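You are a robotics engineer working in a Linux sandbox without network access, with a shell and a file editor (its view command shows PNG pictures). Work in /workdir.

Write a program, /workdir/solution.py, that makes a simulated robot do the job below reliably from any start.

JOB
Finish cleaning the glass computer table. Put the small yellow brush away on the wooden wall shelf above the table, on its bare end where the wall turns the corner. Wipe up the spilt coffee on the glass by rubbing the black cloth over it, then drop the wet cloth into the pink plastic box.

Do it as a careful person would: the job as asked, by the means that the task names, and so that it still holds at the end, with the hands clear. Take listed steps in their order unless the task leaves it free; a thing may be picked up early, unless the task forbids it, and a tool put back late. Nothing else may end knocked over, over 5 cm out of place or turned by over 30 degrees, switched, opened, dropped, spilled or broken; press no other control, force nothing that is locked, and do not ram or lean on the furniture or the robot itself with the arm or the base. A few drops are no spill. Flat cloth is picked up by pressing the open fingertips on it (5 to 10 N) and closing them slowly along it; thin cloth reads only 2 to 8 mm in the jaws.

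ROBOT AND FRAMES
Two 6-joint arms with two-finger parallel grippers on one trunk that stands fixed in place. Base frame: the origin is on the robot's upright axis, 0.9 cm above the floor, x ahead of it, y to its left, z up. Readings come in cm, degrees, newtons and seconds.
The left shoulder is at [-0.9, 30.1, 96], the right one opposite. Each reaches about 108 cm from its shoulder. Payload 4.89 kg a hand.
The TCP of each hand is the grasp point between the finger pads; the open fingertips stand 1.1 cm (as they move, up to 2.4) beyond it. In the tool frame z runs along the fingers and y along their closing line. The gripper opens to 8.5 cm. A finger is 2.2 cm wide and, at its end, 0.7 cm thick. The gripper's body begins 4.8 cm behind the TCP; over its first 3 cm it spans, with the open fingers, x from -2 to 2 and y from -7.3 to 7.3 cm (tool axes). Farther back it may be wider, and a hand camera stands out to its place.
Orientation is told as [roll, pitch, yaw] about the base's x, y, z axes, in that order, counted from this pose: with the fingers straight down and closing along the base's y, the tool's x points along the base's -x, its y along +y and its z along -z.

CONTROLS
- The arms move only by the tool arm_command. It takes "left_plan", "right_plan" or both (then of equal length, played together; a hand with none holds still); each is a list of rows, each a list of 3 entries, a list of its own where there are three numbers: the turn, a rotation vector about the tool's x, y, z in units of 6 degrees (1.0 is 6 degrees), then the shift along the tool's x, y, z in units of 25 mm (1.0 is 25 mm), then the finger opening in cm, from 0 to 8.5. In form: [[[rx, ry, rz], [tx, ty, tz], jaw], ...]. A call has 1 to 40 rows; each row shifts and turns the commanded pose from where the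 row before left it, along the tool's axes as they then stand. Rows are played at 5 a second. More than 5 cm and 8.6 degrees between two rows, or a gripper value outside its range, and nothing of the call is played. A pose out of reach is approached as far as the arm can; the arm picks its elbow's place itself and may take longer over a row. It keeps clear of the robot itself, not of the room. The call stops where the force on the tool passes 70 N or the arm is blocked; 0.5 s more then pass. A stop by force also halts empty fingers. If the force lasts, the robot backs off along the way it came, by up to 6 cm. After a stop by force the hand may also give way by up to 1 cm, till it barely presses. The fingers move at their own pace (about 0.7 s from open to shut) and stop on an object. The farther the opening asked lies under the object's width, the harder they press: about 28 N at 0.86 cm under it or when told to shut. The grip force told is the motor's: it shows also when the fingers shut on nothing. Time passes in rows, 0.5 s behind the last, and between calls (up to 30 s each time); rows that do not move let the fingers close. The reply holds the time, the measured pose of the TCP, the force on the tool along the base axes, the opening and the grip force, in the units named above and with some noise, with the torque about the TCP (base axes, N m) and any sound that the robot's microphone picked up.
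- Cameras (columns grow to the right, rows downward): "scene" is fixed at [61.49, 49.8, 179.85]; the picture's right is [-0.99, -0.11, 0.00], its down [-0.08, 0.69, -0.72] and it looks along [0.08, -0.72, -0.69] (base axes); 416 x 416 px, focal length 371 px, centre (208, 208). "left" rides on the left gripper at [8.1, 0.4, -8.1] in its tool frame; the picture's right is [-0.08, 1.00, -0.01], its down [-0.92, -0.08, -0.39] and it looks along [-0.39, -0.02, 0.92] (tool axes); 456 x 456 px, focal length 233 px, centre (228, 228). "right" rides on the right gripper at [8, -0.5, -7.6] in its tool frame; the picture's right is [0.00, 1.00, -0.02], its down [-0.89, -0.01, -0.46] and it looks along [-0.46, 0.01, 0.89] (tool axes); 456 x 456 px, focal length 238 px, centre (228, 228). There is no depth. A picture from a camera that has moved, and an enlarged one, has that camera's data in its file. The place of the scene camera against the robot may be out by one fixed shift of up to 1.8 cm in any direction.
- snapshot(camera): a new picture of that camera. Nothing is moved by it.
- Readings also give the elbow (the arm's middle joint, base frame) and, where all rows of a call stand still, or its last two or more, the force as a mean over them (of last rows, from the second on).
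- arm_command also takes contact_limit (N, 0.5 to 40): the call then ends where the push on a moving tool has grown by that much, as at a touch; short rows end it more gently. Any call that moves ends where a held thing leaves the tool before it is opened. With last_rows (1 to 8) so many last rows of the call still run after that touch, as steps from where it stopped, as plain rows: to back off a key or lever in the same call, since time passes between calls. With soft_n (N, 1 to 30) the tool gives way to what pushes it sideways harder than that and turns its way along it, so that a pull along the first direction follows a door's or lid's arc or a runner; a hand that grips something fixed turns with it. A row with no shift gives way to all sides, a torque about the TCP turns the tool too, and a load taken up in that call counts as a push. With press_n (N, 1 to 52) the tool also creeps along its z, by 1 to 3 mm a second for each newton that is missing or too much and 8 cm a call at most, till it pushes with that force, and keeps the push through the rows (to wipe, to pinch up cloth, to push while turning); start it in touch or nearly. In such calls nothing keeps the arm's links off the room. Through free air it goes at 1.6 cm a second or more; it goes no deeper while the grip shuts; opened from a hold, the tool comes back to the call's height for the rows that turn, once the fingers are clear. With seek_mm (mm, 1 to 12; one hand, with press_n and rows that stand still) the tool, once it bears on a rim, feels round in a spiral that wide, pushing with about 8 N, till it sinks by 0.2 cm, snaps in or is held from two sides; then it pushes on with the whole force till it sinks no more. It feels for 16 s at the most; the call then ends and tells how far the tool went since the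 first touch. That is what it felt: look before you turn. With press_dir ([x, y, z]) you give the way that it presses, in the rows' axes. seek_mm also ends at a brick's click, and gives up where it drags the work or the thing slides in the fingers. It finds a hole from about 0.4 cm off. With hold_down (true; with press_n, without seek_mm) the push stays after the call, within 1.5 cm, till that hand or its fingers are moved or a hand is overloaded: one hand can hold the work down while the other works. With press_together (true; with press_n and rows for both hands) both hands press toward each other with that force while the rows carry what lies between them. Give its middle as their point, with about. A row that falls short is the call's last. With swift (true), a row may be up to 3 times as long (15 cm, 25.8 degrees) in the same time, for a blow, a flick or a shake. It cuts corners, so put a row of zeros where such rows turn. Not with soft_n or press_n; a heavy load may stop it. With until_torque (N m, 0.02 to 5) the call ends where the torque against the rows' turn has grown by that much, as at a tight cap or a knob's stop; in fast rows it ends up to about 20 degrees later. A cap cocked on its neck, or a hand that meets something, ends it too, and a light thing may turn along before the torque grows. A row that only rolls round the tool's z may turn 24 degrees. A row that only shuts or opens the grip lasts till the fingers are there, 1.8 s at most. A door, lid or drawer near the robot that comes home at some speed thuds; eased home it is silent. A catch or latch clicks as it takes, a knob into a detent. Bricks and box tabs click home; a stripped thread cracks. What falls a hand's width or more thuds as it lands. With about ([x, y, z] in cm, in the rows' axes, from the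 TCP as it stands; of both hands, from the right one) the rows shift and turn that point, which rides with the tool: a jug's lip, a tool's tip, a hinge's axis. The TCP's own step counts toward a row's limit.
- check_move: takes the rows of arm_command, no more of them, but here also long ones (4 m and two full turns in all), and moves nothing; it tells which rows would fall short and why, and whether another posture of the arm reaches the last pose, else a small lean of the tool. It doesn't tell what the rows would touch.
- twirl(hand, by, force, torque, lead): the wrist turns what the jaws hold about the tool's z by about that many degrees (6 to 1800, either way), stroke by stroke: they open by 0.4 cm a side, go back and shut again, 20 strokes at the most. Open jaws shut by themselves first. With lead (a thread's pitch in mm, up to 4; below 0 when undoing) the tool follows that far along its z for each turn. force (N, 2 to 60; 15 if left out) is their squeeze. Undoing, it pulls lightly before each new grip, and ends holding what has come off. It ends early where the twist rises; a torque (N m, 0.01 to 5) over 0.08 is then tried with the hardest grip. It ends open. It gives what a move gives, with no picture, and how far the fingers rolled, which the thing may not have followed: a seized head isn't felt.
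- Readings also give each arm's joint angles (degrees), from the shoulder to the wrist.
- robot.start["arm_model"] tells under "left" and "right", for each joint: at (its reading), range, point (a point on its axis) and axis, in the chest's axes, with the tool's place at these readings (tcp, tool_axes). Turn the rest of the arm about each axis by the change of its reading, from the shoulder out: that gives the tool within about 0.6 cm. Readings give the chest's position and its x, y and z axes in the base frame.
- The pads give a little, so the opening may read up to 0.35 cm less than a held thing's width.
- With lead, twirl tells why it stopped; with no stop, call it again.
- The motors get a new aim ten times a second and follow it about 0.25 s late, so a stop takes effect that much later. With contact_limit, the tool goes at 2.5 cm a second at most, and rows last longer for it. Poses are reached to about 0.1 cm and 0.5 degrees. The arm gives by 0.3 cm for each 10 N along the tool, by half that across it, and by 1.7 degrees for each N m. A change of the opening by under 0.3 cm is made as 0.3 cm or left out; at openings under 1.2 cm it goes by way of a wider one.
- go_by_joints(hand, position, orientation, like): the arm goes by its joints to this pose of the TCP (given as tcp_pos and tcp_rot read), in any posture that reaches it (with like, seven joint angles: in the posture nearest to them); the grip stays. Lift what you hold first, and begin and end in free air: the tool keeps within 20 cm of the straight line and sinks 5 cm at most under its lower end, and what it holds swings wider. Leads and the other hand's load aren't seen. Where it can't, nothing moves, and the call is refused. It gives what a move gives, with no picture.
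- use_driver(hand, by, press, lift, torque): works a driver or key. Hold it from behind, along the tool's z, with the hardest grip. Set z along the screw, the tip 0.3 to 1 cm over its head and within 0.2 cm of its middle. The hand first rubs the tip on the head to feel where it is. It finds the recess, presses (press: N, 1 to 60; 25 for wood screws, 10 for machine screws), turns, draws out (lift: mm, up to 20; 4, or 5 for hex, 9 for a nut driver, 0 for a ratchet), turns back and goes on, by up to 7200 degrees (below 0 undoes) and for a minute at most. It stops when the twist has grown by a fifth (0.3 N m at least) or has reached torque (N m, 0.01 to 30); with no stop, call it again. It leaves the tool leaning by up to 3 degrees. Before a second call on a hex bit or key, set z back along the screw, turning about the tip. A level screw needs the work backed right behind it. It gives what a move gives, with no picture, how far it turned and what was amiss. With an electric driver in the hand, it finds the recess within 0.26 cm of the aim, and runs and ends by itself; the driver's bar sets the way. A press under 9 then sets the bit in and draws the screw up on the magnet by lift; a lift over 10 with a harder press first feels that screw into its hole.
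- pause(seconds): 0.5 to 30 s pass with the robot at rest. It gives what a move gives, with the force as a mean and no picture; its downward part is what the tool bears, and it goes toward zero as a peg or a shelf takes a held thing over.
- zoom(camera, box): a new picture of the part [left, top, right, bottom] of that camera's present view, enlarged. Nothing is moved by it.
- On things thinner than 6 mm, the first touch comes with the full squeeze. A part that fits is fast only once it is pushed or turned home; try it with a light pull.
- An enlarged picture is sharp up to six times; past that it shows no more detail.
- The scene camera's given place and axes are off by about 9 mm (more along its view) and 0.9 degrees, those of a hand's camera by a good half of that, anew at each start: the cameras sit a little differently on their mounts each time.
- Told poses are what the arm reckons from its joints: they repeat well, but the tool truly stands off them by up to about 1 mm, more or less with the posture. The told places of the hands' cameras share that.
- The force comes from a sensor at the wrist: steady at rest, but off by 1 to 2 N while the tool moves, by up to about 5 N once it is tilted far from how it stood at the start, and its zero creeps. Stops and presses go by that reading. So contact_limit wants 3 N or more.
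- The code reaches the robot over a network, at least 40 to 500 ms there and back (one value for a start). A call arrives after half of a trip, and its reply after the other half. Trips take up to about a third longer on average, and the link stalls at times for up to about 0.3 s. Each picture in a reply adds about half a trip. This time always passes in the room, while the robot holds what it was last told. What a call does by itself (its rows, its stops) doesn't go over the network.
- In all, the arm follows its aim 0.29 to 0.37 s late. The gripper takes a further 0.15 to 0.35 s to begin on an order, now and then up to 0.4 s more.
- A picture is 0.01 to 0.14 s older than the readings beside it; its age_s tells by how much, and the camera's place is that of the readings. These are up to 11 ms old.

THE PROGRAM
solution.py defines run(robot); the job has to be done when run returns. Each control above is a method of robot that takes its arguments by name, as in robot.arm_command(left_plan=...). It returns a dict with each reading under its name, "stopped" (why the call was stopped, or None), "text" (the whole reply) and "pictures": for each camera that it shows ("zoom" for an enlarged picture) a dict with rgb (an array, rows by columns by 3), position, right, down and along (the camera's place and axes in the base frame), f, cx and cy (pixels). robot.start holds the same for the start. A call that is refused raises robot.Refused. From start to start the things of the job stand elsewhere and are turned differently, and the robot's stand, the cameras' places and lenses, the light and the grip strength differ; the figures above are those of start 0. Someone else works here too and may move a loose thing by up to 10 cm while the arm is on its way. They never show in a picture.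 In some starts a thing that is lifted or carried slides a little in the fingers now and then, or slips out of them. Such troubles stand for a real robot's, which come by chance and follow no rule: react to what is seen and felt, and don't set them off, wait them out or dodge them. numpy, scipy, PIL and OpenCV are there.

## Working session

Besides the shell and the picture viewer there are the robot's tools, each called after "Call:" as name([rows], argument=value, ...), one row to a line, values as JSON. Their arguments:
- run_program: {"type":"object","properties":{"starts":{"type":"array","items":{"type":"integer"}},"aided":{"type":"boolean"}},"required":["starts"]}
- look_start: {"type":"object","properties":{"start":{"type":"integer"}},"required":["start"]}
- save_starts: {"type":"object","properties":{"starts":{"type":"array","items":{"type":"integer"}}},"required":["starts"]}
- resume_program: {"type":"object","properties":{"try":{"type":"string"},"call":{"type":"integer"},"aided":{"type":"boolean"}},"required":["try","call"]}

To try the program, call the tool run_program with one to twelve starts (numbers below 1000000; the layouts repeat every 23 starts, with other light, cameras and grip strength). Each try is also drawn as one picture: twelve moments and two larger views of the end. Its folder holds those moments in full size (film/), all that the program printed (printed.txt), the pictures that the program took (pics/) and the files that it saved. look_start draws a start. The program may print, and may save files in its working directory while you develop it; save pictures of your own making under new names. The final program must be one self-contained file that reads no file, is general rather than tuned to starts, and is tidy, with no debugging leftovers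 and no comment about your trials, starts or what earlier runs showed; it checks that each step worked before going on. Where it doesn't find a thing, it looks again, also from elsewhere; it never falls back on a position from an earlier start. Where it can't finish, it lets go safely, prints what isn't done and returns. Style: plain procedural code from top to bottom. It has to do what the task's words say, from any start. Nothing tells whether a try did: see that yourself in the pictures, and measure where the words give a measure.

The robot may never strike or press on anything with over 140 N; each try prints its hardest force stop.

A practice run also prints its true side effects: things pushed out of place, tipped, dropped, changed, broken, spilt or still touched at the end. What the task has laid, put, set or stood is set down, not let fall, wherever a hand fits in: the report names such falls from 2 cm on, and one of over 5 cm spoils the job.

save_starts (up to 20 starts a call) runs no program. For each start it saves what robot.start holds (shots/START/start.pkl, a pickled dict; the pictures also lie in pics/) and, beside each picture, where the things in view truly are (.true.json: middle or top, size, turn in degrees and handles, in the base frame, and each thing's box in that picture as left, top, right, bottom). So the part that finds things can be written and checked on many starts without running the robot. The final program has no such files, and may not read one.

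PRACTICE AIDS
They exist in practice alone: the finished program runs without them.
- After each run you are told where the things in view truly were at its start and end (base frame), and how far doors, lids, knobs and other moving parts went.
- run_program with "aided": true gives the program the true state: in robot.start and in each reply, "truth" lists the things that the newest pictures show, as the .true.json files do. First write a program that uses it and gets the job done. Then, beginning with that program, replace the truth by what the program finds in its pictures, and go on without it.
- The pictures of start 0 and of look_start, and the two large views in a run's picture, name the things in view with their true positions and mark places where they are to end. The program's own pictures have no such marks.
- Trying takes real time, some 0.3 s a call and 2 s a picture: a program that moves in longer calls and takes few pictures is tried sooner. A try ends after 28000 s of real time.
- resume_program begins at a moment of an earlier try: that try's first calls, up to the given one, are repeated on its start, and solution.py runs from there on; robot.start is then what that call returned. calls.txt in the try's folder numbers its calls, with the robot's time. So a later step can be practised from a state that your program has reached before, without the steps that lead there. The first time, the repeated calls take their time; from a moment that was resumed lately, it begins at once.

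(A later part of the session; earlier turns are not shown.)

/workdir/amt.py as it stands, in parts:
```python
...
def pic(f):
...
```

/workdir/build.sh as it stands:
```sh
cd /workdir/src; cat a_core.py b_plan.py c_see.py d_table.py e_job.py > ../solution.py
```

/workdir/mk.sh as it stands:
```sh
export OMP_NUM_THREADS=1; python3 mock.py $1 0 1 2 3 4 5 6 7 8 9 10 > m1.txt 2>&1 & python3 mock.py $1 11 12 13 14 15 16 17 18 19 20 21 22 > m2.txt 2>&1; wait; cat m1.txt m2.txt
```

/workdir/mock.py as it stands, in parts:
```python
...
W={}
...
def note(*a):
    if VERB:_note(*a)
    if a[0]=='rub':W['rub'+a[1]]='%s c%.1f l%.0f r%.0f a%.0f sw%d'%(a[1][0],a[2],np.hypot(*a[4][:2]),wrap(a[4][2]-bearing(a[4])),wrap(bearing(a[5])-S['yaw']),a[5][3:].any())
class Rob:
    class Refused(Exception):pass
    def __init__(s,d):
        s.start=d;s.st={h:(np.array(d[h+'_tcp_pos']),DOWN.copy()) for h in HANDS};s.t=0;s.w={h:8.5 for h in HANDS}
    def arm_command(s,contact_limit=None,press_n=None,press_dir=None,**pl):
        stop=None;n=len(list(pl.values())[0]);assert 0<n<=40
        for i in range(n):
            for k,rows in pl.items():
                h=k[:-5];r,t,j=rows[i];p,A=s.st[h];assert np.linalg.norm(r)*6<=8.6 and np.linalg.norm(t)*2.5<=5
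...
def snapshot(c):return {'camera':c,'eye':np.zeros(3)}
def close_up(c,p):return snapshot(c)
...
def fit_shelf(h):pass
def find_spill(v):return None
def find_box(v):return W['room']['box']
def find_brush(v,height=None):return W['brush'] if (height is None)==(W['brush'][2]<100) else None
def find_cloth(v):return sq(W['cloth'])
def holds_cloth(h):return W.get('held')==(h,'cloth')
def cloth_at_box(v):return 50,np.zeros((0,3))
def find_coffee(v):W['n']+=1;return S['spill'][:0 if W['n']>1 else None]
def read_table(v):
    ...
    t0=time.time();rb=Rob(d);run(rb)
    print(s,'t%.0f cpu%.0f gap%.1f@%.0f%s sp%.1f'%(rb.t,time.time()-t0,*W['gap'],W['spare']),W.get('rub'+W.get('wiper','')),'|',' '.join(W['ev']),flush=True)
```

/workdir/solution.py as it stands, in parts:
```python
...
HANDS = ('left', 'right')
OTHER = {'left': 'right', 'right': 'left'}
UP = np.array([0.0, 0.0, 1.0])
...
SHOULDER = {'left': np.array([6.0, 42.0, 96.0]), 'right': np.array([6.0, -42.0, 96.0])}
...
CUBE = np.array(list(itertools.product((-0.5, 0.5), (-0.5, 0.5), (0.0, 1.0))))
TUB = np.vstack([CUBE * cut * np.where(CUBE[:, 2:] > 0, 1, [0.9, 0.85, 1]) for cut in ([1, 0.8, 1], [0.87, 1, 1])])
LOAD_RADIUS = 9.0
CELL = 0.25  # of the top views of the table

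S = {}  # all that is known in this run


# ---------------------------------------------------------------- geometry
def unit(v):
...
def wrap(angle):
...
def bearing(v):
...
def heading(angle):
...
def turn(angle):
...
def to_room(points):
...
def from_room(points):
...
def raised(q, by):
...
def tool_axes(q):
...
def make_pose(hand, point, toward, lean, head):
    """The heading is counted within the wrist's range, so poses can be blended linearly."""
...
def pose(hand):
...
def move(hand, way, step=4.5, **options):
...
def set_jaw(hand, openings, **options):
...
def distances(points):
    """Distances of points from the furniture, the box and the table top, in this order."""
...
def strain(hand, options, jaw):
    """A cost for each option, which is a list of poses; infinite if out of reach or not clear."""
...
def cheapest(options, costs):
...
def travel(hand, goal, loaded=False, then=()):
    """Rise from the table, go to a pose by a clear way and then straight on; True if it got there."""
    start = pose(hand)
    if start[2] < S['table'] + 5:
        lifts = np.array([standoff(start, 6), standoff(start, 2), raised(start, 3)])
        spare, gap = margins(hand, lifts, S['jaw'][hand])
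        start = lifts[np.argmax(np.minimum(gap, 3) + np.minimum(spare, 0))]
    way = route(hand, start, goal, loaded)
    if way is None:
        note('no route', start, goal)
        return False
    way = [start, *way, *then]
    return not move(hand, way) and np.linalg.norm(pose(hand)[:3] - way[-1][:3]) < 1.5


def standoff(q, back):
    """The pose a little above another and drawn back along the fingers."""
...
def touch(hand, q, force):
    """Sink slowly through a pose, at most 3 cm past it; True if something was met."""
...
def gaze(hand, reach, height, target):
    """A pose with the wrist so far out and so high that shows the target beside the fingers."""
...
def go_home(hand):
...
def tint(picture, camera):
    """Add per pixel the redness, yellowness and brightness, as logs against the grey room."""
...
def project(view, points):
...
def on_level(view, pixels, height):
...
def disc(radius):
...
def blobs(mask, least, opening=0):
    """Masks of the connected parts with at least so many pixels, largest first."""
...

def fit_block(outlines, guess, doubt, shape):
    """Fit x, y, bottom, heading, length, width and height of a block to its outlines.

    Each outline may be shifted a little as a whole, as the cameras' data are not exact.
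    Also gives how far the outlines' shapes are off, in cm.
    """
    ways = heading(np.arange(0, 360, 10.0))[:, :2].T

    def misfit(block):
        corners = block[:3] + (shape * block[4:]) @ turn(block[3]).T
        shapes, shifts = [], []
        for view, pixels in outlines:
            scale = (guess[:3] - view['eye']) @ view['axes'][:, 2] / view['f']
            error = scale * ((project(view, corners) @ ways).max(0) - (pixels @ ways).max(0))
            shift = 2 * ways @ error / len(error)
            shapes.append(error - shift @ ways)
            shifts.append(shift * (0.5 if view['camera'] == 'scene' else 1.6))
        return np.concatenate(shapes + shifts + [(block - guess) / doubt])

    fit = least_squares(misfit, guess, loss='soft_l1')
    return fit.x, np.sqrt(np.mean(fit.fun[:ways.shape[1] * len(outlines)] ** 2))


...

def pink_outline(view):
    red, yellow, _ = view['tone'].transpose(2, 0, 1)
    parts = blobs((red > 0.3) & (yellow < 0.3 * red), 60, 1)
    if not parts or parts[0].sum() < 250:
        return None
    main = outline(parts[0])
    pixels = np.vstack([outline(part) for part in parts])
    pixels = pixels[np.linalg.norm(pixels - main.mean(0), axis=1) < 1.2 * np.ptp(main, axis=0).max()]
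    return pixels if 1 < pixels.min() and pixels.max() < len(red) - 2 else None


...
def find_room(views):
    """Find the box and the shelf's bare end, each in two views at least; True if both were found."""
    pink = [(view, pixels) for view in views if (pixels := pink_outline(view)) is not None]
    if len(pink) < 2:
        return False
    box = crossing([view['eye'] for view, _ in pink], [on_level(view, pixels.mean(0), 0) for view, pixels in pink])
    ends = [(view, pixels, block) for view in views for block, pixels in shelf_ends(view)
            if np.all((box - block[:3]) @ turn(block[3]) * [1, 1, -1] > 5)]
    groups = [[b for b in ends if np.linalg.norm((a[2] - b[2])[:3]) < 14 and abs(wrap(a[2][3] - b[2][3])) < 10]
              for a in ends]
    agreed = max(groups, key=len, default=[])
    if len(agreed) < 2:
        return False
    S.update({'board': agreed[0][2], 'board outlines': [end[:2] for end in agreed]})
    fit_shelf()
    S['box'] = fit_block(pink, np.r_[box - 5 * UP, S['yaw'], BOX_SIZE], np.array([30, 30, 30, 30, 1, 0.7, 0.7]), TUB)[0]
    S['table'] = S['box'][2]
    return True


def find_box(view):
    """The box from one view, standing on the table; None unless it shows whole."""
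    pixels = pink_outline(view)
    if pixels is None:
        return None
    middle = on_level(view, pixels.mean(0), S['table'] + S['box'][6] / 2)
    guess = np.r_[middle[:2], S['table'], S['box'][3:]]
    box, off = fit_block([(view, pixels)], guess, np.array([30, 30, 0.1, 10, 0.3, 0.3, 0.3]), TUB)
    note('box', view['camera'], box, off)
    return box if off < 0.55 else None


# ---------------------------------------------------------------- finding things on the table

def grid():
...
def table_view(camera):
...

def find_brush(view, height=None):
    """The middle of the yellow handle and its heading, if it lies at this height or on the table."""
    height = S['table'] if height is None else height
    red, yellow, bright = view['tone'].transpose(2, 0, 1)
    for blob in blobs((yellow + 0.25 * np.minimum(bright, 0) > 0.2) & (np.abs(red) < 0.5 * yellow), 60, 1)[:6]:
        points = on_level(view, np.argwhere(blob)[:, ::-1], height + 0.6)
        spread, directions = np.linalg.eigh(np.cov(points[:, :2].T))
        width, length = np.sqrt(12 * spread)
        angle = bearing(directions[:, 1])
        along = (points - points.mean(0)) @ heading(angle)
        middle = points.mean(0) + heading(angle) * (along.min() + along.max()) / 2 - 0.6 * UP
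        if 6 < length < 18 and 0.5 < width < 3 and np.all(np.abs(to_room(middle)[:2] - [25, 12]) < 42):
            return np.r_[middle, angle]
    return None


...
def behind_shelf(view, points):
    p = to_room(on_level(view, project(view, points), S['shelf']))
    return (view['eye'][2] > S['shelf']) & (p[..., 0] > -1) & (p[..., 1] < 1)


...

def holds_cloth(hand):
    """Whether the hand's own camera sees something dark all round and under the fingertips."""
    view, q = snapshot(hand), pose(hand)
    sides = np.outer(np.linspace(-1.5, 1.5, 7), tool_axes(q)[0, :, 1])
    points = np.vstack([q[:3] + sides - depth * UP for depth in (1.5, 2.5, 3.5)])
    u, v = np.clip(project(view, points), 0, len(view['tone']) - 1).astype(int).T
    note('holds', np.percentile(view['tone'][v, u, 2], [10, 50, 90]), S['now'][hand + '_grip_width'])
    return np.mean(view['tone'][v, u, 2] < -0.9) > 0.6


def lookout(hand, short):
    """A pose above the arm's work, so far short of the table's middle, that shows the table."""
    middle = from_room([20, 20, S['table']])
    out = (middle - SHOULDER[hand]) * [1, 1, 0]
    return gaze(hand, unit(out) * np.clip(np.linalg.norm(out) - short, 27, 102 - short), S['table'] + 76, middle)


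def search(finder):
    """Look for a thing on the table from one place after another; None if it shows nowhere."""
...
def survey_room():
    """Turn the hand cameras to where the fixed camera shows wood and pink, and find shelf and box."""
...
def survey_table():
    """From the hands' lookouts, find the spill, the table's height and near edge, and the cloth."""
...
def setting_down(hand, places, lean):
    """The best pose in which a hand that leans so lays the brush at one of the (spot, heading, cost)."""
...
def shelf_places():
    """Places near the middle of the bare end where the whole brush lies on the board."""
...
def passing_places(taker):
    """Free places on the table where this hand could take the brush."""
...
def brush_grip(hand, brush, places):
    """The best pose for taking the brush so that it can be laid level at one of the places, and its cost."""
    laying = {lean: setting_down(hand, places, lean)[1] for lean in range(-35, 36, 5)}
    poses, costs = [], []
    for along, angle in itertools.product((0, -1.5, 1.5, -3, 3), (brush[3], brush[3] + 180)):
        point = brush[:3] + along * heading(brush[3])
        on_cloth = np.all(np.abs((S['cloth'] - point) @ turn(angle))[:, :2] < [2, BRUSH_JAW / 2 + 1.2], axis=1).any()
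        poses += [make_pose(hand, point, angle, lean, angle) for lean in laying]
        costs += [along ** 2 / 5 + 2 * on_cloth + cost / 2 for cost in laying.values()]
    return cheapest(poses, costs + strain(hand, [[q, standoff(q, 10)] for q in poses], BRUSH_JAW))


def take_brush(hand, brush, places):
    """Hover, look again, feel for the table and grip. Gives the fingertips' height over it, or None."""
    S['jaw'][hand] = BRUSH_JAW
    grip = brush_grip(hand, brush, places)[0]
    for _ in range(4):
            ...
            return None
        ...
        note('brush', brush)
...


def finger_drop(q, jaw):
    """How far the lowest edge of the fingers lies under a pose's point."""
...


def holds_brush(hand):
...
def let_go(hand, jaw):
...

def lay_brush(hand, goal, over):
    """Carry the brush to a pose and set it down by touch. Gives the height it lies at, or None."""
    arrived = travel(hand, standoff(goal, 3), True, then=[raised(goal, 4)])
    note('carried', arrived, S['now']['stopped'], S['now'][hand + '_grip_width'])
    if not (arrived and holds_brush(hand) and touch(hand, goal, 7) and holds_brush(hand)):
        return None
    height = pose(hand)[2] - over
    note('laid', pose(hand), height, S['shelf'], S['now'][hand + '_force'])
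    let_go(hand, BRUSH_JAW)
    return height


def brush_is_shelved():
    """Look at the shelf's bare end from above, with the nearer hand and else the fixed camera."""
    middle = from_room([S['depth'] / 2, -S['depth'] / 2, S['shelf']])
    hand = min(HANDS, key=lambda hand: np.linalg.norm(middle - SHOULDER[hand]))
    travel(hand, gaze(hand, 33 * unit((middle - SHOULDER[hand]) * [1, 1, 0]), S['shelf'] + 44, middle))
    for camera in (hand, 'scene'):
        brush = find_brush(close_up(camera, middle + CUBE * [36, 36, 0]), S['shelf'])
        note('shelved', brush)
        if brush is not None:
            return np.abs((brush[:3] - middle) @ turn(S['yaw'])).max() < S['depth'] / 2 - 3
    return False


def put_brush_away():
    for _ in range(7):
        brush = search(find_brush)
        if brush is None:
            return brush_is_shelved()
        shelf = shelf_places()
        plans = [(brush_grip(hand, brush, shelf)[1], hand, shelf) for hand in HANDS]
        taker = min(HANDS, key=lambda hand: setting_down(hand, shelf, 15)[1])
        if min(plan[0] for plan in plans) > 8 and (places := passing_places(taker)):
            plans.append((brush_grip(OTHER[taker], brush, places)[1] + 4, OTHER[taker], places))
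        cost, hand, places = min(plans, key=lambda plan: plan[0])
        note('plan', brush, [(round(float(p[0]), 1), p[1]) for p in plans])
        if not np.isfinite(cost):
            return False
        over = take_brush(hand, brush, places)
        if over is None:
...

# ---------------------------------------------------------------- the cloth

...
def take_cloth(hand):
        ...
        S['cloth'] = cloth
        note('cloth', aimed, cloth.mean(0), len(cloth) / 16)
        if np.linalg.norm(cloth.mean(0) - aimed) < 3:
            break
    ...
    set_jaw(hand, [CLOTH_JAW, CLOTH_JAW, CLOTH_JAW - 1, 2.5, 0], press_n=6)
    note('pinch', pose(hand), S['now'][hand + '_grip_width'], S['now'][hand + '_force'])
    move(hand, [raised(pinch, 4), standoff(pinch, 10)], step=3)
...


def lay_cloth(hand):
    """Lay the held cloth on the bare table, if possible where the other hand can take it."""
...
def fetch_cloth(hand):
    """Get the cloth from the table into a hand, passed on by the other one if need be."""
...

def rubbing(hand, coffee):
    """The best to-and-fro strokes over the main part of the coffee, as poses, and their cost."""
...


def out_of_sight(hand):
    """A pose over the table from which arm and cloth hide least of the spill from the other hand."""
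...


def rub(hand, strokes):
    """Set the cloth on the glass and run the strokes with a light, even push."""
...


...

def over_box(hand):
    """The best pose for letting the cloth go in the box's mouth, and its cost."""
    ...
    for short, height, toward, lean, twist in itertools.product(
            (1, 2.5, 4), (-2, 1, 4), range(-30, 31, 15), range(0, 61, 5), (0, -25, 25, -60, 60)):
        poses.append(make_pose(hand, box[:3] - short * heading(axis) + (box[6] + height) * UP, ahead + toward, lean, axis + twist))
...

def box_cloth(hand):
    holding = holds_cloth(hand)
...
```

View /workdir/pics/m.png

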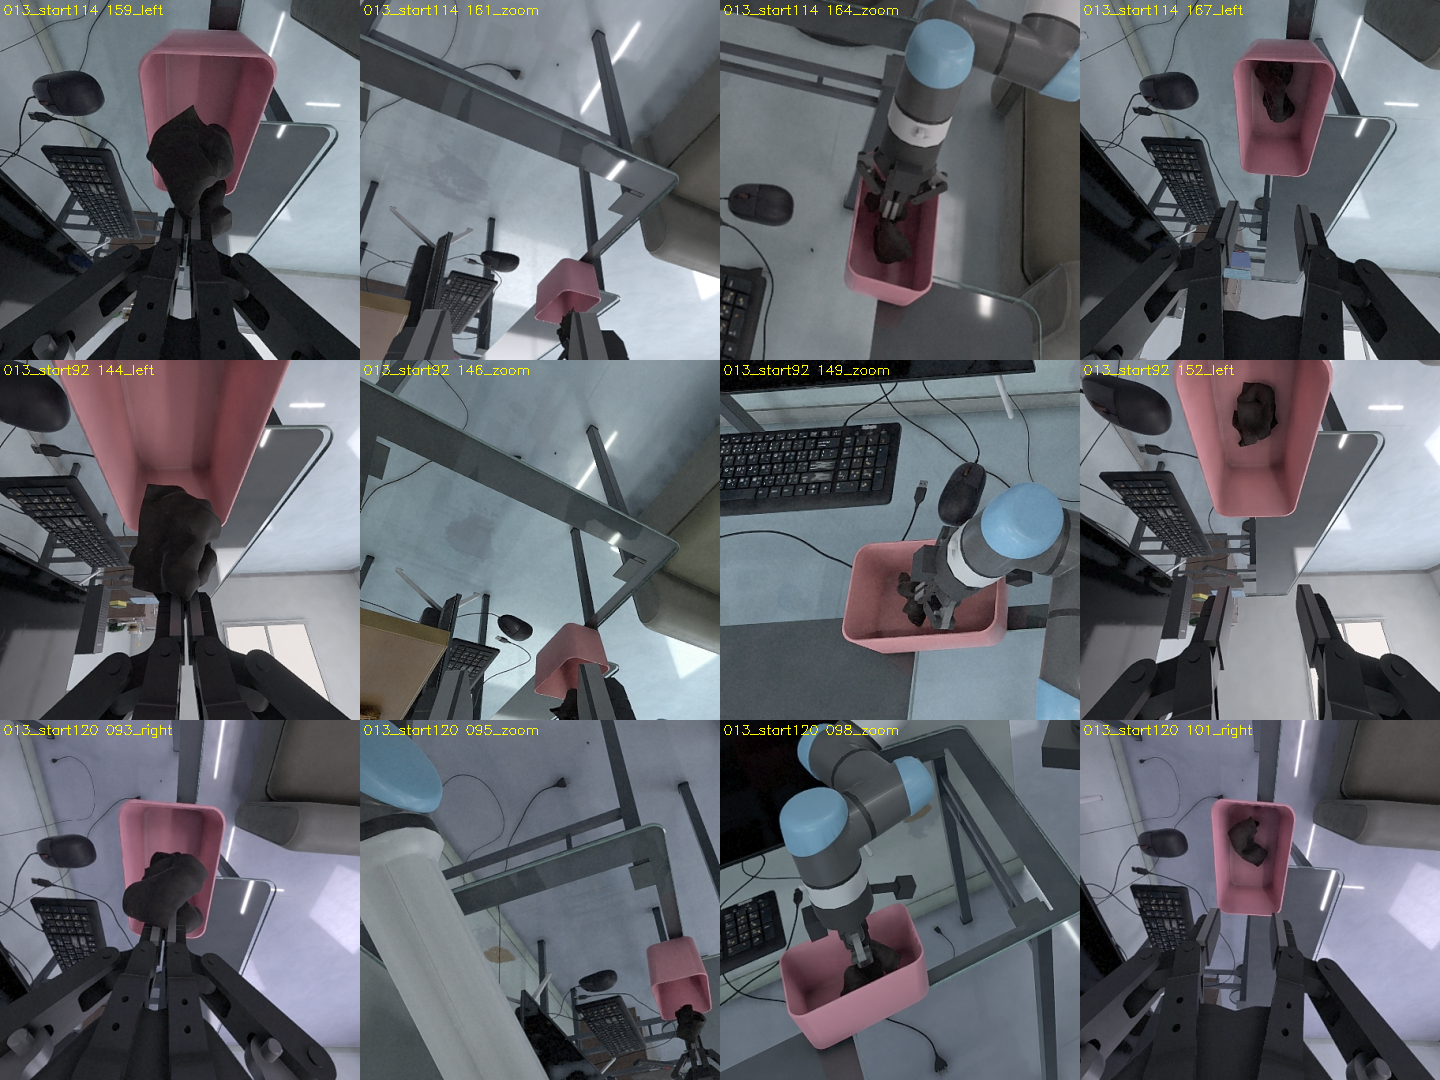

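```bash
cd /workdir && cp -r src src_013 && python3 - <<'E'
import re
def sub(f,a,b,cnt=1):
    s=open(f).read();assert a in s,(f,a);open(f,'w').write(s.replace(a,b,cnt))
def cut(f,a,b,new):
    s=open(f).read();i=s.index(a);j=s.index(b,i) if b else len(s);open(f,'w').write(s[:i]+new+s[j:])
A,B,C,D,E=['src/'+n+'.py' for n in ('a_core','b_plan','c_see','d_table','e_job')]
sub(A,"CELL = 0.25  # of the top views of the table\n","""CELL = 0.25  # of the top views of the table

BRUSH_JAW, CLOTH_JAW = 3.8, 5.0  # openings before the grip
WIPE_FORCE = 7.0  # newtons
""")
cut(C,"def pink_outline(view):","    if not parts or parts[0].sum() < 250",'''def pink(view):
    red, yellow, _ = view['tone'].transpose(2, 0, 1)
    return (red > 0.3) & (yellow < 0.3 * red)


def pink_outline(view):
    parts = blobs(pink(view), 60, 1)
''')
sub(C,"pixels.max() < len(red) - 2","pixels.max() < len(parts[0]) - 2")
sub(C,'''def fit_block(''','''def corners_of(block, shape):
    return block[:3] + (shape * block[4:]) @ turn(block[3]).T


def covered(view, corners):
    """The mask of a body with these corners in a view."""
    hull = cv2.convexHull(np.clip(project(view, corners), -9999, 9999).astype(np.int32))
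    return cv2.fillConvexPoly(np.zeros(view['tone'].shape[:2], np.uint8), hull, 1) > 0


def fit_block(''')
sub(C,"corners = block[:3] + (shape * block[4:]) @ turn(block[3]).T\n        shapes","corners = corners_of(block, shape)\n        shapes")
s=open(D).read()
s=s.replace("pink = [(view, pixels)","tubs = [(view, pixels)").replace("len(pink) < 2","len(tubs) < 2").replace("for view, _ in pink]","for view, _ in tubs]").replace("for view, pixels in pink])","for view, pixels in tubs])").replace("fit_block(pink,","fit_block(tubs,")
s=s.replace("    note('box', view['camera'], box, off)\n","")
open(D,'w').write(s)
sub(D,'''# ---------------------------------------------------------------- finding things on the table
''','''def follow_box(view):
    """Shift and turn the box to where it covers most pink; dark things in front of it don't count."""
    worth = np.where(pink(view), 1.0, np.where(view['tone'][..., 2] > -0.7, -1.0, -0.05))
    if pink(view).mean() > 0.01:
        for step in (4, 4, 4, 2, 2, 1, 1, 0.5):
            boxes = [S['box'] + step * np.array([x, y, 0, 2 * angle, 0, 0, 0])
                     for x, y, angle in itertools.product((0, -1, 1), repeat=3)]
            S['box'] = max(boxes, key=lambda box: worth[covered(view, corners_of(box, TUB))].sum())


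def cloth_in_box(view):
    """Whether something dark shows through the box's mouth, and none of it hangs over the rim."""
    rim = corners_of(S['box'], TUB[TUB[:, 2] > 0])
    inner, outer = (covered(view, rim.mean(0) + share * (rim - rim.mean(0))) for share in (0.85, 1.25))
    red, _, bright = view['tone'].transpose(2, 0, 1)
    walls = inner & pink(view)
    if walls.sum() < 0.2 * inner.sum() or not walls.any():
        return False
    dark = (bright + red < np.percentile((bright + red)[walls], 75) - 0.75) & outer
    parts = [part for part in blobs(dark, 0.03 * inner.sum(), 2) if (part & inner).sum() > 0.03 * inner.sum()]
    note('inbox', view['camera'], [(round((part & inner).sum() / inner.sum(), 2), round((part & ~inner).sum() / inner.sum(), 2)) for part in parts])
    edge = outer & ~(cv2.erode(outer.astype(np.uint8), disc(2)) > 0)
    return any(not (part & edge).any() for part in parts)


# ---------------------------------------------------------------- finding things on the table
''')
cut(D,"def find_brush(view","def find_spill",'''def find_brush(view, level='table'):
    """The middle of the yellow handle and its heading, if it lies on the table, or on the shelf."""
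    red, yellow, bright = view['tone'].transpose(2, 0, 1)
    for blob in blobs((yellow + 0.25 * np.minimum(bright, 0) > 0.2) & (np.abs(red) < 0.5 * yellow), 60, 1)[:6]:
        points = on_level(view, np.argwhere(blob)[:, ::-1], S[level] + 0.6)
        spread, directions = np.linalg.eigh(np.cov(points[:, :2].T))
        width, length = np.sqrt(12 * spread)
        angle = bearing(directions[:, 1])
        along = (points - points.mean(0)) @ heading(angle)
        middle = points.mean(0) + heading(angle) * (along.min() + along.max()) / 2 - 0.6 * UP
        if 6 < length < 18 and 0.5 < width < 3 and np.all(np.abs(to_room(middle)[:2] - [25, 12]) < 42):
            if behind_shelf(view, middle) == (level == 'shelf'):
                return np.r_[middle, angle]
    return None


''')
sub(D,"return (view['eye'][2] > S['shelf']) & (p[..., 0] > -1) & (p[..., 1] < 1)","return (view['eye'][2] > S['shelf']) & (p[..., 0] > -1) & (p[..., 1] < 1)")
cut(D,"def holds_cloth","def lookout",'''def holds_cloth(hand):
    """Whether the hand's camera sees dark under the fingertips; less will do if the jaws feel something."""
    view, q, width = snapshot(hand), pose(hand), S['now'][hand + '_grip_width']
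    sides = np.outer(np.linspace(-1.5, 1.5, 7), tool_axes(q)[0, :, 1])
    points = np.vstack([q[:3] + sides - depth * UP for depth in (1.5, 2.5, 3.5)])
    u, v = np.clip(project(view, points), 0, len(view['tone']) - 1).astype(int).T
    dark = np.mean(view['tone'][v, u, 2] < -0.9)
    if dark < 0.65 or width < 0.1: note('holds', dark, width)
    return width < 2 and dark > (0.25 if width > 0.05 else 0.85)


''')
# brush
sub(E,"on_cloth = np.all(np.abs((S['cloth'] - point) @ turn(angle))[:, :2] < [2, BRUSH_JAW / 2 + 1.2], axis=1).any()","on_cloth = np.all(np.abs((S['cloth'] - point) @ turn(angle)) < [2, BRUSH_JAW / 2 + 1.2, 9], axis=1).any()")
cut(E,"def take_brush","def finger_drop",'''def level_of(point):
    return 'shelf' if point[2] > (S['shelf'] + S['table']) / 2 else 'table'


def take_brush(hand, brush, places):
    """Hover, look again, feel for the surface and grip. Gives the fingertips' height over it, or None."""
    S['jaw'][hand], level = BRUSH_JAW, level_of(brush)
    grip = brush_grip(hand, brush, places)[0]
    for _ in range(4):
        if grip is None or not travel(hand, standoff(grip, 10)):
            return None
        brush, aimed = find_brush(snapshot(hand), level), grip
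        if brush is None:
            return None
        grip = brush_grip(hand, brush, places)[0]
        if grip is not None and np.linalg.norm((grip - aimed)[:3]) < 3.5 and abs(grip[5] - aimed[5]) < 12:
            break
        note('re-aim', brush)
    else:
        return None
    if move(hand, [raised(grip, 4)]) or not touch(hand, raised(grip, -1), 4):
        return None
    felt = pose(hand)[2] - finger_drop(grip, BRUSH_JAW)
    move(hand, [np.r_[grip[:2], pose(hand)[2] + 0.2, grip[3:]]])  # the fingers reach farther as they shut
    set_jaw(hand, [2.5, 1.5, 0, 0, 0])
    note('grip', felt - S[level], pose(hand)[2] - felt, S['now'][hand + '_grip_width'], S['now'][hand + '_force'][2])
    snapshot(hand)  # DEBUG
    if not holds_brush(hand):
        let_go(hand, BRUSH_JAW)
        return None
    if level == 'table':
        S['table'] = S['box'][2] = felt
    return pose(hand)[2] - felt


''')
cut(E,"def lay_brush","# ---------------------------------------------------------------- the cloth",'''def lay_brush(hand, goal, over):
    """Carry the brush to a pose and set it down by touch; True if it was still held then."""
    arrived = travel(hand, standoff(goal, 3), True, then=[raised(goal, 4)])
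    note('carried', arrived, S['now']['stopped'], S['now'][hand + '_grip_width'])
    snapshot(hand)  # DEBUG
    if not (arrived and holds_brush(hand) and touch(hand, goal, 7) and holds_brush(hand)):
        return False
    height = pose(hand)[2] - over
    note('laid', height - S[level_of(goal)])
    if abs(height - S['shelf']) < 3:
        fit_shelf(height)
    let_go(hand, BRUSH_JAW)
    return True


def brush_on_shelf():
    """Look for the brush on the shelf from above, with the nearer hand and else the fixed camera."""
    middle = from_room([S['depth'] / 2, -S['depth'] / 2, S['shelf']])
    hand = min(HANDS, key=lambda hand: np.linalg.norm(middle - SHOULDER[hand]))
    travel(hand, gaze(hand, 33 * unit((middle - SHOULDER[hand]) * [1, 1, 0]), S['shelf'] + 44, middle))
    for camera in (hand, 'scene'):
        brush = find_brush(close_up(camera, middle + CUBE * [40, 40, 0]), 'shelf')
        if brush is not None:
            note('on shelf', camera, to_room(brush[:3]))
            return brush
    return None


def on_bare_end(brush):
    half = S['depth'] / 2
    return level_of(brush) == 'shelf' and np.abs(to_room(brush[:3])[:2] - [half, -half]).max() < half - 4


def brush_plan(brush):
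    """The cost, the hand and the places for the next move: to the shelf, or to within the other hand's reach."""
    shelf = shelf_places()
    plans = [(brush_grip(hand, brush, shelf)[1], hand, shelf) for hand in HANDS]
    taker = min(HANDS, key=lambda hand: setting_down(hand, shelf, 15)[1])
    if min(plan[0] for plan in plans) > 8 and level_of(brush) == 'table' and (places := passing_places(taker)):
        plans.append((brush_grip(OTHER[taker], brush, places)[1] + 4, OTHER[taker], places))
    note('plan', to_room(brush[:3]), [(round(float(p[0]), 1), p[1][0]) for p in plans])
    return min(plans, key=lambda plan: plan[0])


def put_brush_away():
    """Take the brush wherever it lies till it is seen where it was set down on the shelf."""
    for _ in range(8):
        brush = search(find_brush)
        if brush is None and (brush := brush_on_shelf()) is None:
            return False
        cost, hand, places = brush_plan(brush)
        if not np.isfinite(cost):
            return on_bare_end(brush)
        over = take_brush(hand, brush, places)
        if over is None:
            continue
        taken = pose(hand)
        goal = setting_down(hand, places, taken[3:5] @ heading(taken[5])[:2])[0]
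        if goal is not None and lay_brush(hand, goal, over):
            if level_of(goal) == 'shelf' and (brush := brush_on_shelf()) is not None and on_bare_end(brush):
                return True
        elif holds_brush(hand) and not lay_brush(hand, taken, over) and holds_brush(hand):
            return False
    return False


''')
sub(B,'''    """Rise from the table, go to a pose by a clear way and then straight on; True if it got there."""
    start = pose(hand)
    if start[2] < S['table'] + 5:''','''    """Rise from table or shelf, go to a pose by a clear way and then straight on; True if it got there."""
    start = pose(hand)
    if start[2] < S['table'] + 5 or distances(start[:3])[0] < 3:''')
cut(E,"def rubbing(hand","def out_of_sight",'''def stroking(hand, coffee, one_way):
    """The best patch of strokes over the main part of the coffee, and its cost.

    A patch is its middle pose and the half changes of the pose along and across the strokes.
    One-way strokes lead out from under the shelf and end well past the coffee.
    """
    ahead = bearing(coffee.mean(0) - SHOULDER[hand])
    outward = 90 + np.clip(4 * (to_room(coffee)[:, 0].mean() - to_room(S['spill'])[:, 0].mean()), -20, 30)
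    corners = np.array([[0, 0], [1, 1], [1, -1], [-1, 1], [-1, -1]])
    plans = []
    for radius, past, dislike in ((7, 3, 0), (5, 2, 4), (3, 1, 8)):
        near = np.linalg.norm(coffee[::3, None] - coffee, axis=-1) < radius
        part, options, costs = coffee[near[np.argmax(near.sum(1))]], [], []
        for angle in (0, -30, 30, -60):
            axes = turn(S['yaw'] + outward + angle)
            low, high = (part @ axes).min(0), (part @ axes).max(0) + [4 * one_way, 0, 0]
            sides = (np.maximum((high - low)[:2] / 2, [2 + past, past]) + [past, -0.5])[:, None] * axes.T[:2]
            for toward, lean, roll in itertools.product(range(-90, 61, 15), range(15, 56, 5), (0, 45, -45, 90, -90)):
                q = make_pose(hand, axes @ (low + high) / 2 + 0.3 * UP, ahead + toward, lean, ahead + toward + roll)
                for swing in (0, 1.5):  # degrees of lean for each cm, which spares the arm the way
                    options.append((q, np.c_[sides, swing * sides]))
                    costs.append(dislike + (angle / 30) ** 2 + swing + abs(roll) / 60)
        poses = [[*q + corners @ sides, *(standoff(q + end * sides[0], 3) for end in (-1, 1))] for q, sides in options]
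        plans.append(cheapest(options, costs + strain(hand, poses, 0)))
        if plans[-1][1] < dislike + 5:
            break
    return min(plans, key=lambda plan: plan[1])


''')
cut(E,"def rub(hand","def over_box",'''def land(hand, q, first):
    """Lower the cloth on the glass at a pose; gives the force reading to wipe with, or None."""
    if first:
        arrived = travel(hand, standoff(q, 3), True, then=[raised(q, 2)])
    else:
        arrived = not move(hand, [standoff(pose(hand), 3), standoff(q, 3), raised(q, 2)])
    if not arrived:
        return None
    push = WIPE_FORCE + np.clip(S['now'][hand + '_force'][2], -4, 4)
    return float(push) if touch(hand, raised(q, 1.5), 4) else None


def press_along(hand, way, step, push):
    """Move over the glass with a light, even push; returns why it stopped early, or None."""
    now = pose(hand)
    down = (-UP @ tool_axes(now)[0]).tolist()
    return move(hand, [raised(q, now[2] - q[2]) for q in way], step, press_n=push, press_dir=down)


def sweep(hand, middle, sides):
    """Draw the cloth over a patch lane by lane, always the same way."""
    lanes = np.linspace(-1, 1, 2 + int(np.linalg.norm(sides[1, :3]) / 1.7))
    for lane in lanes:
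        push = land(hand, middle + [-1, lane] @ sides, lane == lanes[0])
        if push is None or press_along(hand, [middle + [1, lane] @ sides], 2.5, push):
            return note('sweep stopped', S['now']['stopped'])


def rub(hand, middle, sides):
    """Rub the cloth to and fro over a patch."""
    push = land(hand, middle - sides[0], True)
    strokes = [middle + [(-1) ** i, -np.sin(i / 2)] @ sides for i in range(27)]
    for i in range(0, len(strokes), 9):
        if push is None or press_along(hand, strokes[i:i + 9], 4.7, push):
            return note('rub stopped', S['now']['stopped'])


def wipe(hand):
    """Wipe and look in turn till no coffee shows. Gives whether it is gone, and the hand that wiped last."""
    coffee, holding, rounds = S['spill'], False, 0
    for _ in range(20):
        inward = to_room(coffee)[:, 1].mean() < to_room(S['spill'])[:, 1].mean() + 1
        one_way = rounds < 2 or (rounds % 2 == 0 and inward)
        patch, cost = stroking(hand, coffee, one_way)
        if patch is None and stroking(OTHER[hand], coffee, one_way)[0] is not None:
            if holding:
                lay_cloth(hand)
            hand, holding = OTHER[hand], False
            continue
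        if patch is None or not (holding or fetch_cloth(hand)):
            break
        (sweep if one_way else rub)(hand, *patch)
        rounds += 1
        aside = out_of_sight(hand)
        if aside is not None:
            travel(hand, aside, True)
        holding = holds_cloth(hand)
        if not holding:
            go_home(hand)
        left = find_coffee(close_up(OTHER[hand], S['spill'].mean(0) + 19 * heading(np.arange(0, 360, 30.0))))
        note('rub', hand[0] + 'RS'[int(one_way)], 'c%.0f l%.0f a%.0f' % (cost, np.hypot(*patch[0][3:5]), wrap(bearing(patch[1][0]) - S['yaw'])), round(len(left) / 16, 1), to_room(left.mean(0))[:2].round().astype(int) if len(left) else '')
        if len(left):
            coffee = left
        elif holding:
            return True, hand
    return False, hand


''')
sub(E,"(1, 2.5, 4), (-2, 1, 4), range","(1, 2.5, 4), (-4, -2, 1, 4), range")
cut(E,"def box_cloth",None,'''def drop_cloth(hand):
    """Hover over the box, look again, lower the cloth into it, let go and rise."""
    goal = over_box(hand)[0]
    for _ in range(4):
        if goal is None or not travel(hand, raised(goal, 13), True):
            return
        aimed = S['box'][:3]
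        follow_box(snapshot(hand))
        note('box', S['box'][:4], S['box'][:2] - aimed[:2])
        goal = over_box(hand)[0]
        if goal is not None and np.linalg.norm(S['box'][:3] - aimed) < 3 and travel(hand, raised(goal, 13)):
            move(hand, [goal], step=1.5)
            note('drop', np.hypot(*goal[3:5]), goal[2] - S['table'], S['now']['stopped'])
            set_jaw(hand, [2, 3.5, 3.5])
            move(hand, [raised(goal, 6), raised(standoff(goal, 6), 10)])
            return


def box_cloth(hand):
    """Bring the cloth to the box, from the hand or the table, till it is seen in it."""
    for _ in range(5):
        holding = holds_cloth(hand)
        if over_box(hand)[1] > over_box(OTHER[hand])[1] + 6:
            if holding:
                lay_cloth(hand)
            hand, holding = OTHER[hand], False
        if not (holding or fetch_cloth(hand)):
            return False
        drop_cloth(hand)
        if not holds_cloth(hand):
            inside = cloth_in_box(snapshot(hand))
            go_home(hand)
            if inside:
                return True
            view, box = close_up('scene', corners_of(S['box'], 2 * CUBE)), S['box']
            follow_box(view)
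            inside, S['box'] = cloth_in_box(view), box
            if inside:
                return True
    return False


def note(*a):
    print('%.0f' % S['now']['clock'], *[np.round(x, 1).tolist() if isinstance(x, np.ndarray) else round(float(x), 2) if isinstance(x, float) else x for x in a])


# ---------------------------------------------------------------- the job

def clear_hands():
    """Set down whatever is still held, and draw both hands back."""
    for hand in HANDS:
        if S['jaw'][hand] == 0 and S['now'][hand + '_grip_width'] > 0.05:
            lay_cloth(hand)
        go_home(hand)


def run(robot):
    S.clear()
    S.update(robot=robot, now=robot.start, grey={}, lens={}, plain={}, jaw={hand: 8.5 for hand in HANDS})
    if not (survey_room() and survey_table()):
        print('Nothing is done: the shelf, the box or the spill was not found.')
        return
    if not put_brush_away():
        print('Not done: the brush was not seen on the bare end of the shelf.')
    clear_hands()
    read_table([table_view(hand) for hand in HANDS])
    dropping = {hand: over_box(hand)[1] for hand in HANDS}
    hand = min(HANDS, key=lambda hand: stroking(hand, S['spill'], True)[1] + min(dropping[hand], dropping[OTHER[hand]] + 6, 99))
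    clean, hand = wipe(hand)
    if not clean:
        print('Not done: some coffee may be left on the glass.')
    if not box_cloth(hand):
        print('Not done: the cloth was not seen in the box.')
    clear_hands()
''')
sub(E,"        note('cloth', aimed, cloth.mean(0), len(cloth) / 16)\n","        note('cloth', (cloth.mean(0) - aimed)[:2], round(len(cloth) / 16))\n")
sub(E,"note('pinch', pose(hand), S['now'][hand + '_grip_width'], S['now'][hand + '_force'])","note('pinch', S['now'][hand + '_grip_width'])")
M='mock.py'
cut(M,"    if a[0]=='rub'","class Rob","    if a[0]=='rub':W['ev'].append('{%s %s}'%a[1:3])\n")
sub(M,"def find_brush(v,height=None):return W['brush'] if (height is None)==(W['brush'][2]<100) else None","def find_brush(v,level='table'):return W['brush'] if (level=='table')==(W['brush'][2]<100) else None")
sub(M,"def cloth_at_box(v):return 50,np.zeros((0,3))","def cloth_in_box(v):return True\ndef follow_box(v):pass")
sub(M,"W['n']>1","W['n']>3")
sub(M,",W.get('rub'+W.get('wiper',''))","")
E
sh build.sh; cat > t16.py <<'E'
import glob,sys
from amt import pic
import numpy as np
exec(open('solution.py').read())
S['now']={'clock':0}
for s,box in ((114,[102,25,74.2,6,19,11.8,10.6]),(92,[0]*7),(120,[78.8,-72.2,75.4,307.8,18.8,11.5,10.6])):
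    d='runs/013_start%d/'%s
    L=[l for l in open(d+'printed.txt') if ' box ' in l];print(L)
    box=np.array(eval(L[2 if s!=120 else 1].split(' ',3)[3].rsplit(' ',1)[0]))
    S['grey']={}
    for c in('left','right','scene'):tint(pic(d+'pics/000_%s.png'%c),c)
    F=sorted(glob.glob(d+'pics/*.png'))[-10:]
    cam=F[2].split('_')[-1][:-4]
    v=tint(pic(F[2]),cam)
    for sh in ([0,0,0],[8,5,0],[-8,5,10],[0,-10,-15],[7,-7,0]):
        S['box']=box+[sh[0],sh[1],0,sh[2],0,0,0];follow_box(v);print(sh,(S['box']-box)[[0,1,3]])
    S['box']=box;follow_box(v)
    print(cloth_in_box(tint(pic(F[7]),cam)))
    v=tint(pic(F[9]),'scene');follow_box(v);print((S['box']-box)[[0,1,3]],cloth_in_box(v))
    v=tint(pic(d+'pics/000_scene.png'),'scene');print('empty',cloth_in_box(v))
E
python3 t16.py
```

```text
['4 box left [102.5, 24.3, 72.9, 5.6, 18.7, 11.0, 9.7] 0.18\n', '4 box right [100.1, 24.5, 72.9, 5.8, 18.7, 10.8, 9.5] 0.16\n', '67 box left [101.2, 24.3, 74.2, 5.1, 18.7, 10.9, 9.6] 0.14\n', '67 box right [99.0, 23.5, 74.2, 6.5, 18.6, 10.8, 9.4] 0.21\n', '364 box left [101.3, 24.6, 74.2, 6.6, 18.6, 10.8, 9.5] 0.46\n', '364 box right [99.0, 23.5, 74.2, 5.9, 18.6, 10.7, 9.3] 0.28\n']
[0, 0, 0] [0.5 0.5 1. ]
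[8, 5, 0] [0.5 0.5 7. ]
[-8, 5, 10] [0.5 0.5 7. ]
[0, -10, -15] [  0.5  -0.5 -10. ]
[7, -7, 0] [0.5 0.5 1. ]
0 inbox left [(np.float64(0.25), np.float64(0.07))]
True
0 inbox scene [(np.float64(0.29), np.float64(0.0))]
[1.  0.5 0. ] True
0 inbox scene []
empty False
['4 box left [102.5, 8.5, 73.2, 354.6, 20.0, 12.2, 11.3] 0.24\n', '4 box right [102.4, 7.5, 73.2, 352.5, 19.9, 12.0, 11.1] 0.19\n', '39 box left [101.9, 8.5, 74.2, 354.4, 20.0, 12.2, 11.3] 0.16\n', '39 box right [101.7, 7.0, 74.1, 353.9, 19.9, 12.1, 11.1] 0.13\n', '336 box right [100.3, 6.7, 74.2, 353.7, 20.0, 12.0, 11.3] 0.57\n']
[0, 0, 0] [-3.5 -1.  -1. ]
[8, 5, 0] [-2.5 -0.5  3. ]
[-8, 5, 10] [-4.  -0.5  5. ]
[0, -10, -15] [-1.5 -1.  -3. ]
[7, -7, 0] [ -3.5  -1.  -11. ]
0 inbox left [(np.float64(0.18), np.float64(0.0))]
True
0 inbox scene [(np.float64(0.19), np.float64(0.02))]
[-2.5 -0.5  0. ] True
0 inbox scene []
empty False
['7 box left [78.1, -71.4, 76.4, 308.0, 18.8, 11.6, 10.6] 0.12\n', '7 box right [76.8, -70.5, 76.4, 310.7, 18.7, 11.4, 10.4] 0.27\n', '39 box left [78.8, -72.3, 75.4, 307.8, 18.8, 11.6, 10.6] 0.13\n', '39 box right [77.4, -70.8, 75.4, 306.8, 18.7, 11.2, 10.3] 0.5\n', '173 box right [78.0, -71.7, 75.4, 308.8, 18.7, 11.5, 10.4] 0.13\n', '173 box left [78.8, -72.2, 75.4, 307.8, 18.8, 11.5, 10.6] 0.14\n']
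[0, 0, 0] [ 1.5 -1.  -1. ]
[8, 5, 0] [ 1.5 -1.   0. ]
[-8, 5, 10] [ 1.5 -1.  -1. ]
[0, -10, -15] [ 1.5 -1.  -2. ]
[7, -7, 0] [ 1.5 -1.  -1. ]
0 inbox right [(np.float64(0.3), np.float64(0.04))]
True
0 inbox scene [(np.float64(0.23), np.float64(0.03))]
[ 2.5 -0.5 -2. ] True
0 inbox scene []
empty False
```

```bash
cd /workdir && sh mk.sh | cut -c1-330
```

```text
0 t187 cpu11 gap2.7@179[42. 42. 83.]box_cloth/drop_cloth sp-1.0 | r:b l15 >[14, -9, 0] l15 l:c l25 {lS c3 l25 a60} {lS c3 l25 a60} {lS c3 l25 a60} {lR c3 l25 a60} >[42, 42, 9] l30
1 t189 cpu10 gap2.4@181[42. 42. 83.]box_cloth/drop_cloth sp-0.6 | r:b l15 >[14, -9, 0] l15 l:c l25 {lS c2 l25 a90} {lS c2 l25 a90} {lS c2 l25 a90} {lR c2 l25 a90} >[42, 42, 8] l15
2 t191 cpu16 gap2.6@184[42. 42. 84.]box_cloth/drop_cloth sp-0.9 | r:b l10 >[14, -9, 0] l10 l:c l25 {lS c7 l40 a60} {lS c7 l40 a60} {lS c7 l40 a60} {lR c7 l40 a60} >[42, 42, 9] l30
3 t188 cpu10 gap2.5@181[42. 42. 83.]box_cloth/drop_cloth sp-0.3 | r:b l15 >[14, -11, 0] l15 l:c l25 {lS c2 l25 a90} {lS c2 l25 a90} {lS c2 l25 a90} {lR c2 l25 a90} >[42, 42, 8] l15
4 t187 cpu9 gap3.1@180[43. 42. 83.]box_cloth/drop_cloth sp-0.7 | r:b l25 >[14, -14, 0] l25 l:c l25 {lS c2 l25 a90} {lS c2 l25 a90} {lS c2 l25 a90} {lR c2 l25 a90} >[43, 42, 9] l20
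5 t196 cpu19 gap1.3@122[24. 19. 75.]wipe/sweep/press_along/move sp4.6 | r:b l0 >[14, -14, 0] l0 r:c l25 {rS c14 l50 a90} {rS c14 l50 a90} {rS c14 l50 a90} {rR c14 l50 a90} >[42, 42, 9] l0
6 t187 cpu10 gap2.8@179[42. 42. 84.]box_cloth/drop_cloth sp0.7 | r:b l15 >[14, -9, 0] l15 l:c l25 {lS c2 l25 a90} {lS c2 l25 a90} {lS c2 l25 a90} {lR c2 l25 a90} >[42, 42, 9] l20
7 t194 cpu11 gap1.9@54[21. 12. 82.]wipe/sweep/land/move sp-0.1 | r:b l10 >[14, -9, 0] l10 r:c l25 {rS c3 l30 a90} {rS c3 l30 a90} {rS c3 l30 a90} {rR c3 l30 a90} >[40, 42, 12] l50
8 t214 cpu11 gap3.0@206[43. 42. 84.]box_cloth/drop_cloth sp0.2 | l:b l0 >[14, 32, 0] l0 r:b l20 >[14, -11, 0] l20 l:c l25 {lS c2 l25 a90} {lS c2 l25 a90} {lS c2 l25 a90} {lR c2 l25 a90} >[43, 42, 9] l25
9 t189 cpu10 gap2.4@182[42. 42. 83.]box_cloth/drop_cloth sp-0.8 | r:b l15 >[14, -11, 0] l15 l:c l25 {lS c3 l30 a60} {lS c3 l30 a60} {lS c3 l30 a60} {lR c3 l30 a60} >[42, 42, 8] l25
10 t188 cpu10 gap2.5@180[43. 42. 85.]box_cloth/drop_cloth/move sp0.3 | r:b l15 >[14, -9, 0] l15 l:c l25 {lS c4 l30 a60} {lS c4 l30 a60} {lS c4 l30 a60} {lR c4 l30 a60} >[43, 42, 10] l35
11 t186 cpu9 gap2.8@179[42. 42. 84.]box_cloth/drop_cloth sp0.2 | r:b l15 >[14, -11, 0] l15 l:c l25 {lS c2 l20 a60} {lS c2 l20 a60} {lS c2 l20 a60} {lR c2 l30 a90} >[42, 42, 9] l20
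12 t191 cpu9 gap2.9@184[43. 42. 85.]box_cloth/drop_cloth sp-0.3 | r:b l10 >[14, -9, 0] l10 l:c l25 {lS c2 l30 a90} {lS c2 l30 a90} {lS c2 l30 a90} {lR c2 l30 a90} >[43, 42, 10] l30
13 t187 cpu10 gap2.4@179[42. 42. 83.]box_cloth/drop_cloth sp-0.9 | r:b l15 >[14, -9, 0] l15 l:c l25 {lS c2 l25 a90} {lS c2 l25 a90} {lS c2 l25 a90} {lR c2 l25 a90} >[42, 42, 8] l15
14 t196 cpu11 gap2.3@188[42. 42. 86.]box_cloth/drop_cloth sp-0.3 | r:b l10 >[14, -9, 0] l10 r:c l25 {rS c3 l30 a90} {rS c3 l30 a90} {rS c3 l30 a90} {rR c3 l30 a90} >[42, 42, 11] l45
15 t187 cpu10 gap2.7@178[43. 42. 84.]box_cloth/drop_cloth/move sp-0.7 | r:b l15 >[14, -11, 0] l15 l:c l25 {lS c2 l30 a90} {lS c2 l30 a90} {lS c2 l30 a90} {lR c3 l30 a90} >[43, 42, 10] l30
16 t188 cpu13 gap2.7@181[43. 42. 85.]box_cloth/drop_cloth sp-0.5 | r:b l15 >[14, -11, 0] l15 l:c l25 {lS c5 l35 a60} {lS c5 l35 a60} {lS c5 l35 a60} {lR c5 l35 a60} >[43, 42, 10] l35
17 t187 cpu10 gap2.3@180[42. 42. 84.]box_cloth/drop_cloth sp-0.4 | r:b l15 >[11, -9, 0] l15 l:c l25 {lS c2 l25 a90} {lS c2 l25 a90} {lS c2 l25 a90} {lR c2 l25 a90} >[42, 42, 8] l30
18 t186 cpu10 gap3.0@179[42. 42. 85.]box_cloth/drop_cloth sp-1.7 | r:b l20 >[14, -11, 0] l20 l:c l25 {lS c2 l25 a90} {lS c2 l25 a90} {lS c2 l25 a90} {lR c2 l25 a90} >[42, 42, 9] l10
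19 t188 cpu10 gap2.8@181[43. 42. 84.]box_cloth/drop_cloth sp-0.1 | r:b l15 >[14, -9, 0] l15 l:c l25 {lS c2 l30 a90} {lS c2 l30 a90} {lS c2 l30 a90} {lR c3 l30 a90} >[43, 42, 9] l30
20 t214 cpu11 gap2.7@207[42. 42. 85.]box_cloth/drop_cloth sp-1.4 | l:b l0 >[14, 32, 0] l0 r:b l10 >[14, -9, 0] l10 l:c l25 {lS c2 l20 a60} {lS c2 l20 a60} {lS c2 l20 a60} {lR c2 l30 a90} >[42, 42, 9] l15
21 t191 cpu10 gap2.3@183[42. 42. 83.]box_cloth/drop_cloth sp-0.4 | r:b l10 >[14, -9, 0] l10 l:c l25 {lS c3 l30 a90} {lS c3 l30 a90} {lS c3 l30 a90} {lR c3 l30 a90} >[42, 42, 8] l25
22 t211 cpu11 gap2.4@204[42. 42. 82.]box_cloth/drop_cloth sp0.3 | l:b l0 >[14, 32, 0] l0 r:b l15 >[14, -9, 0] l15 l:c l25 {lS c2 l20 a60} {lS c2 l20 a60} {lS c2 l20 a60} {lR c2 l30 a90} >[42, 42, 8] l20
```

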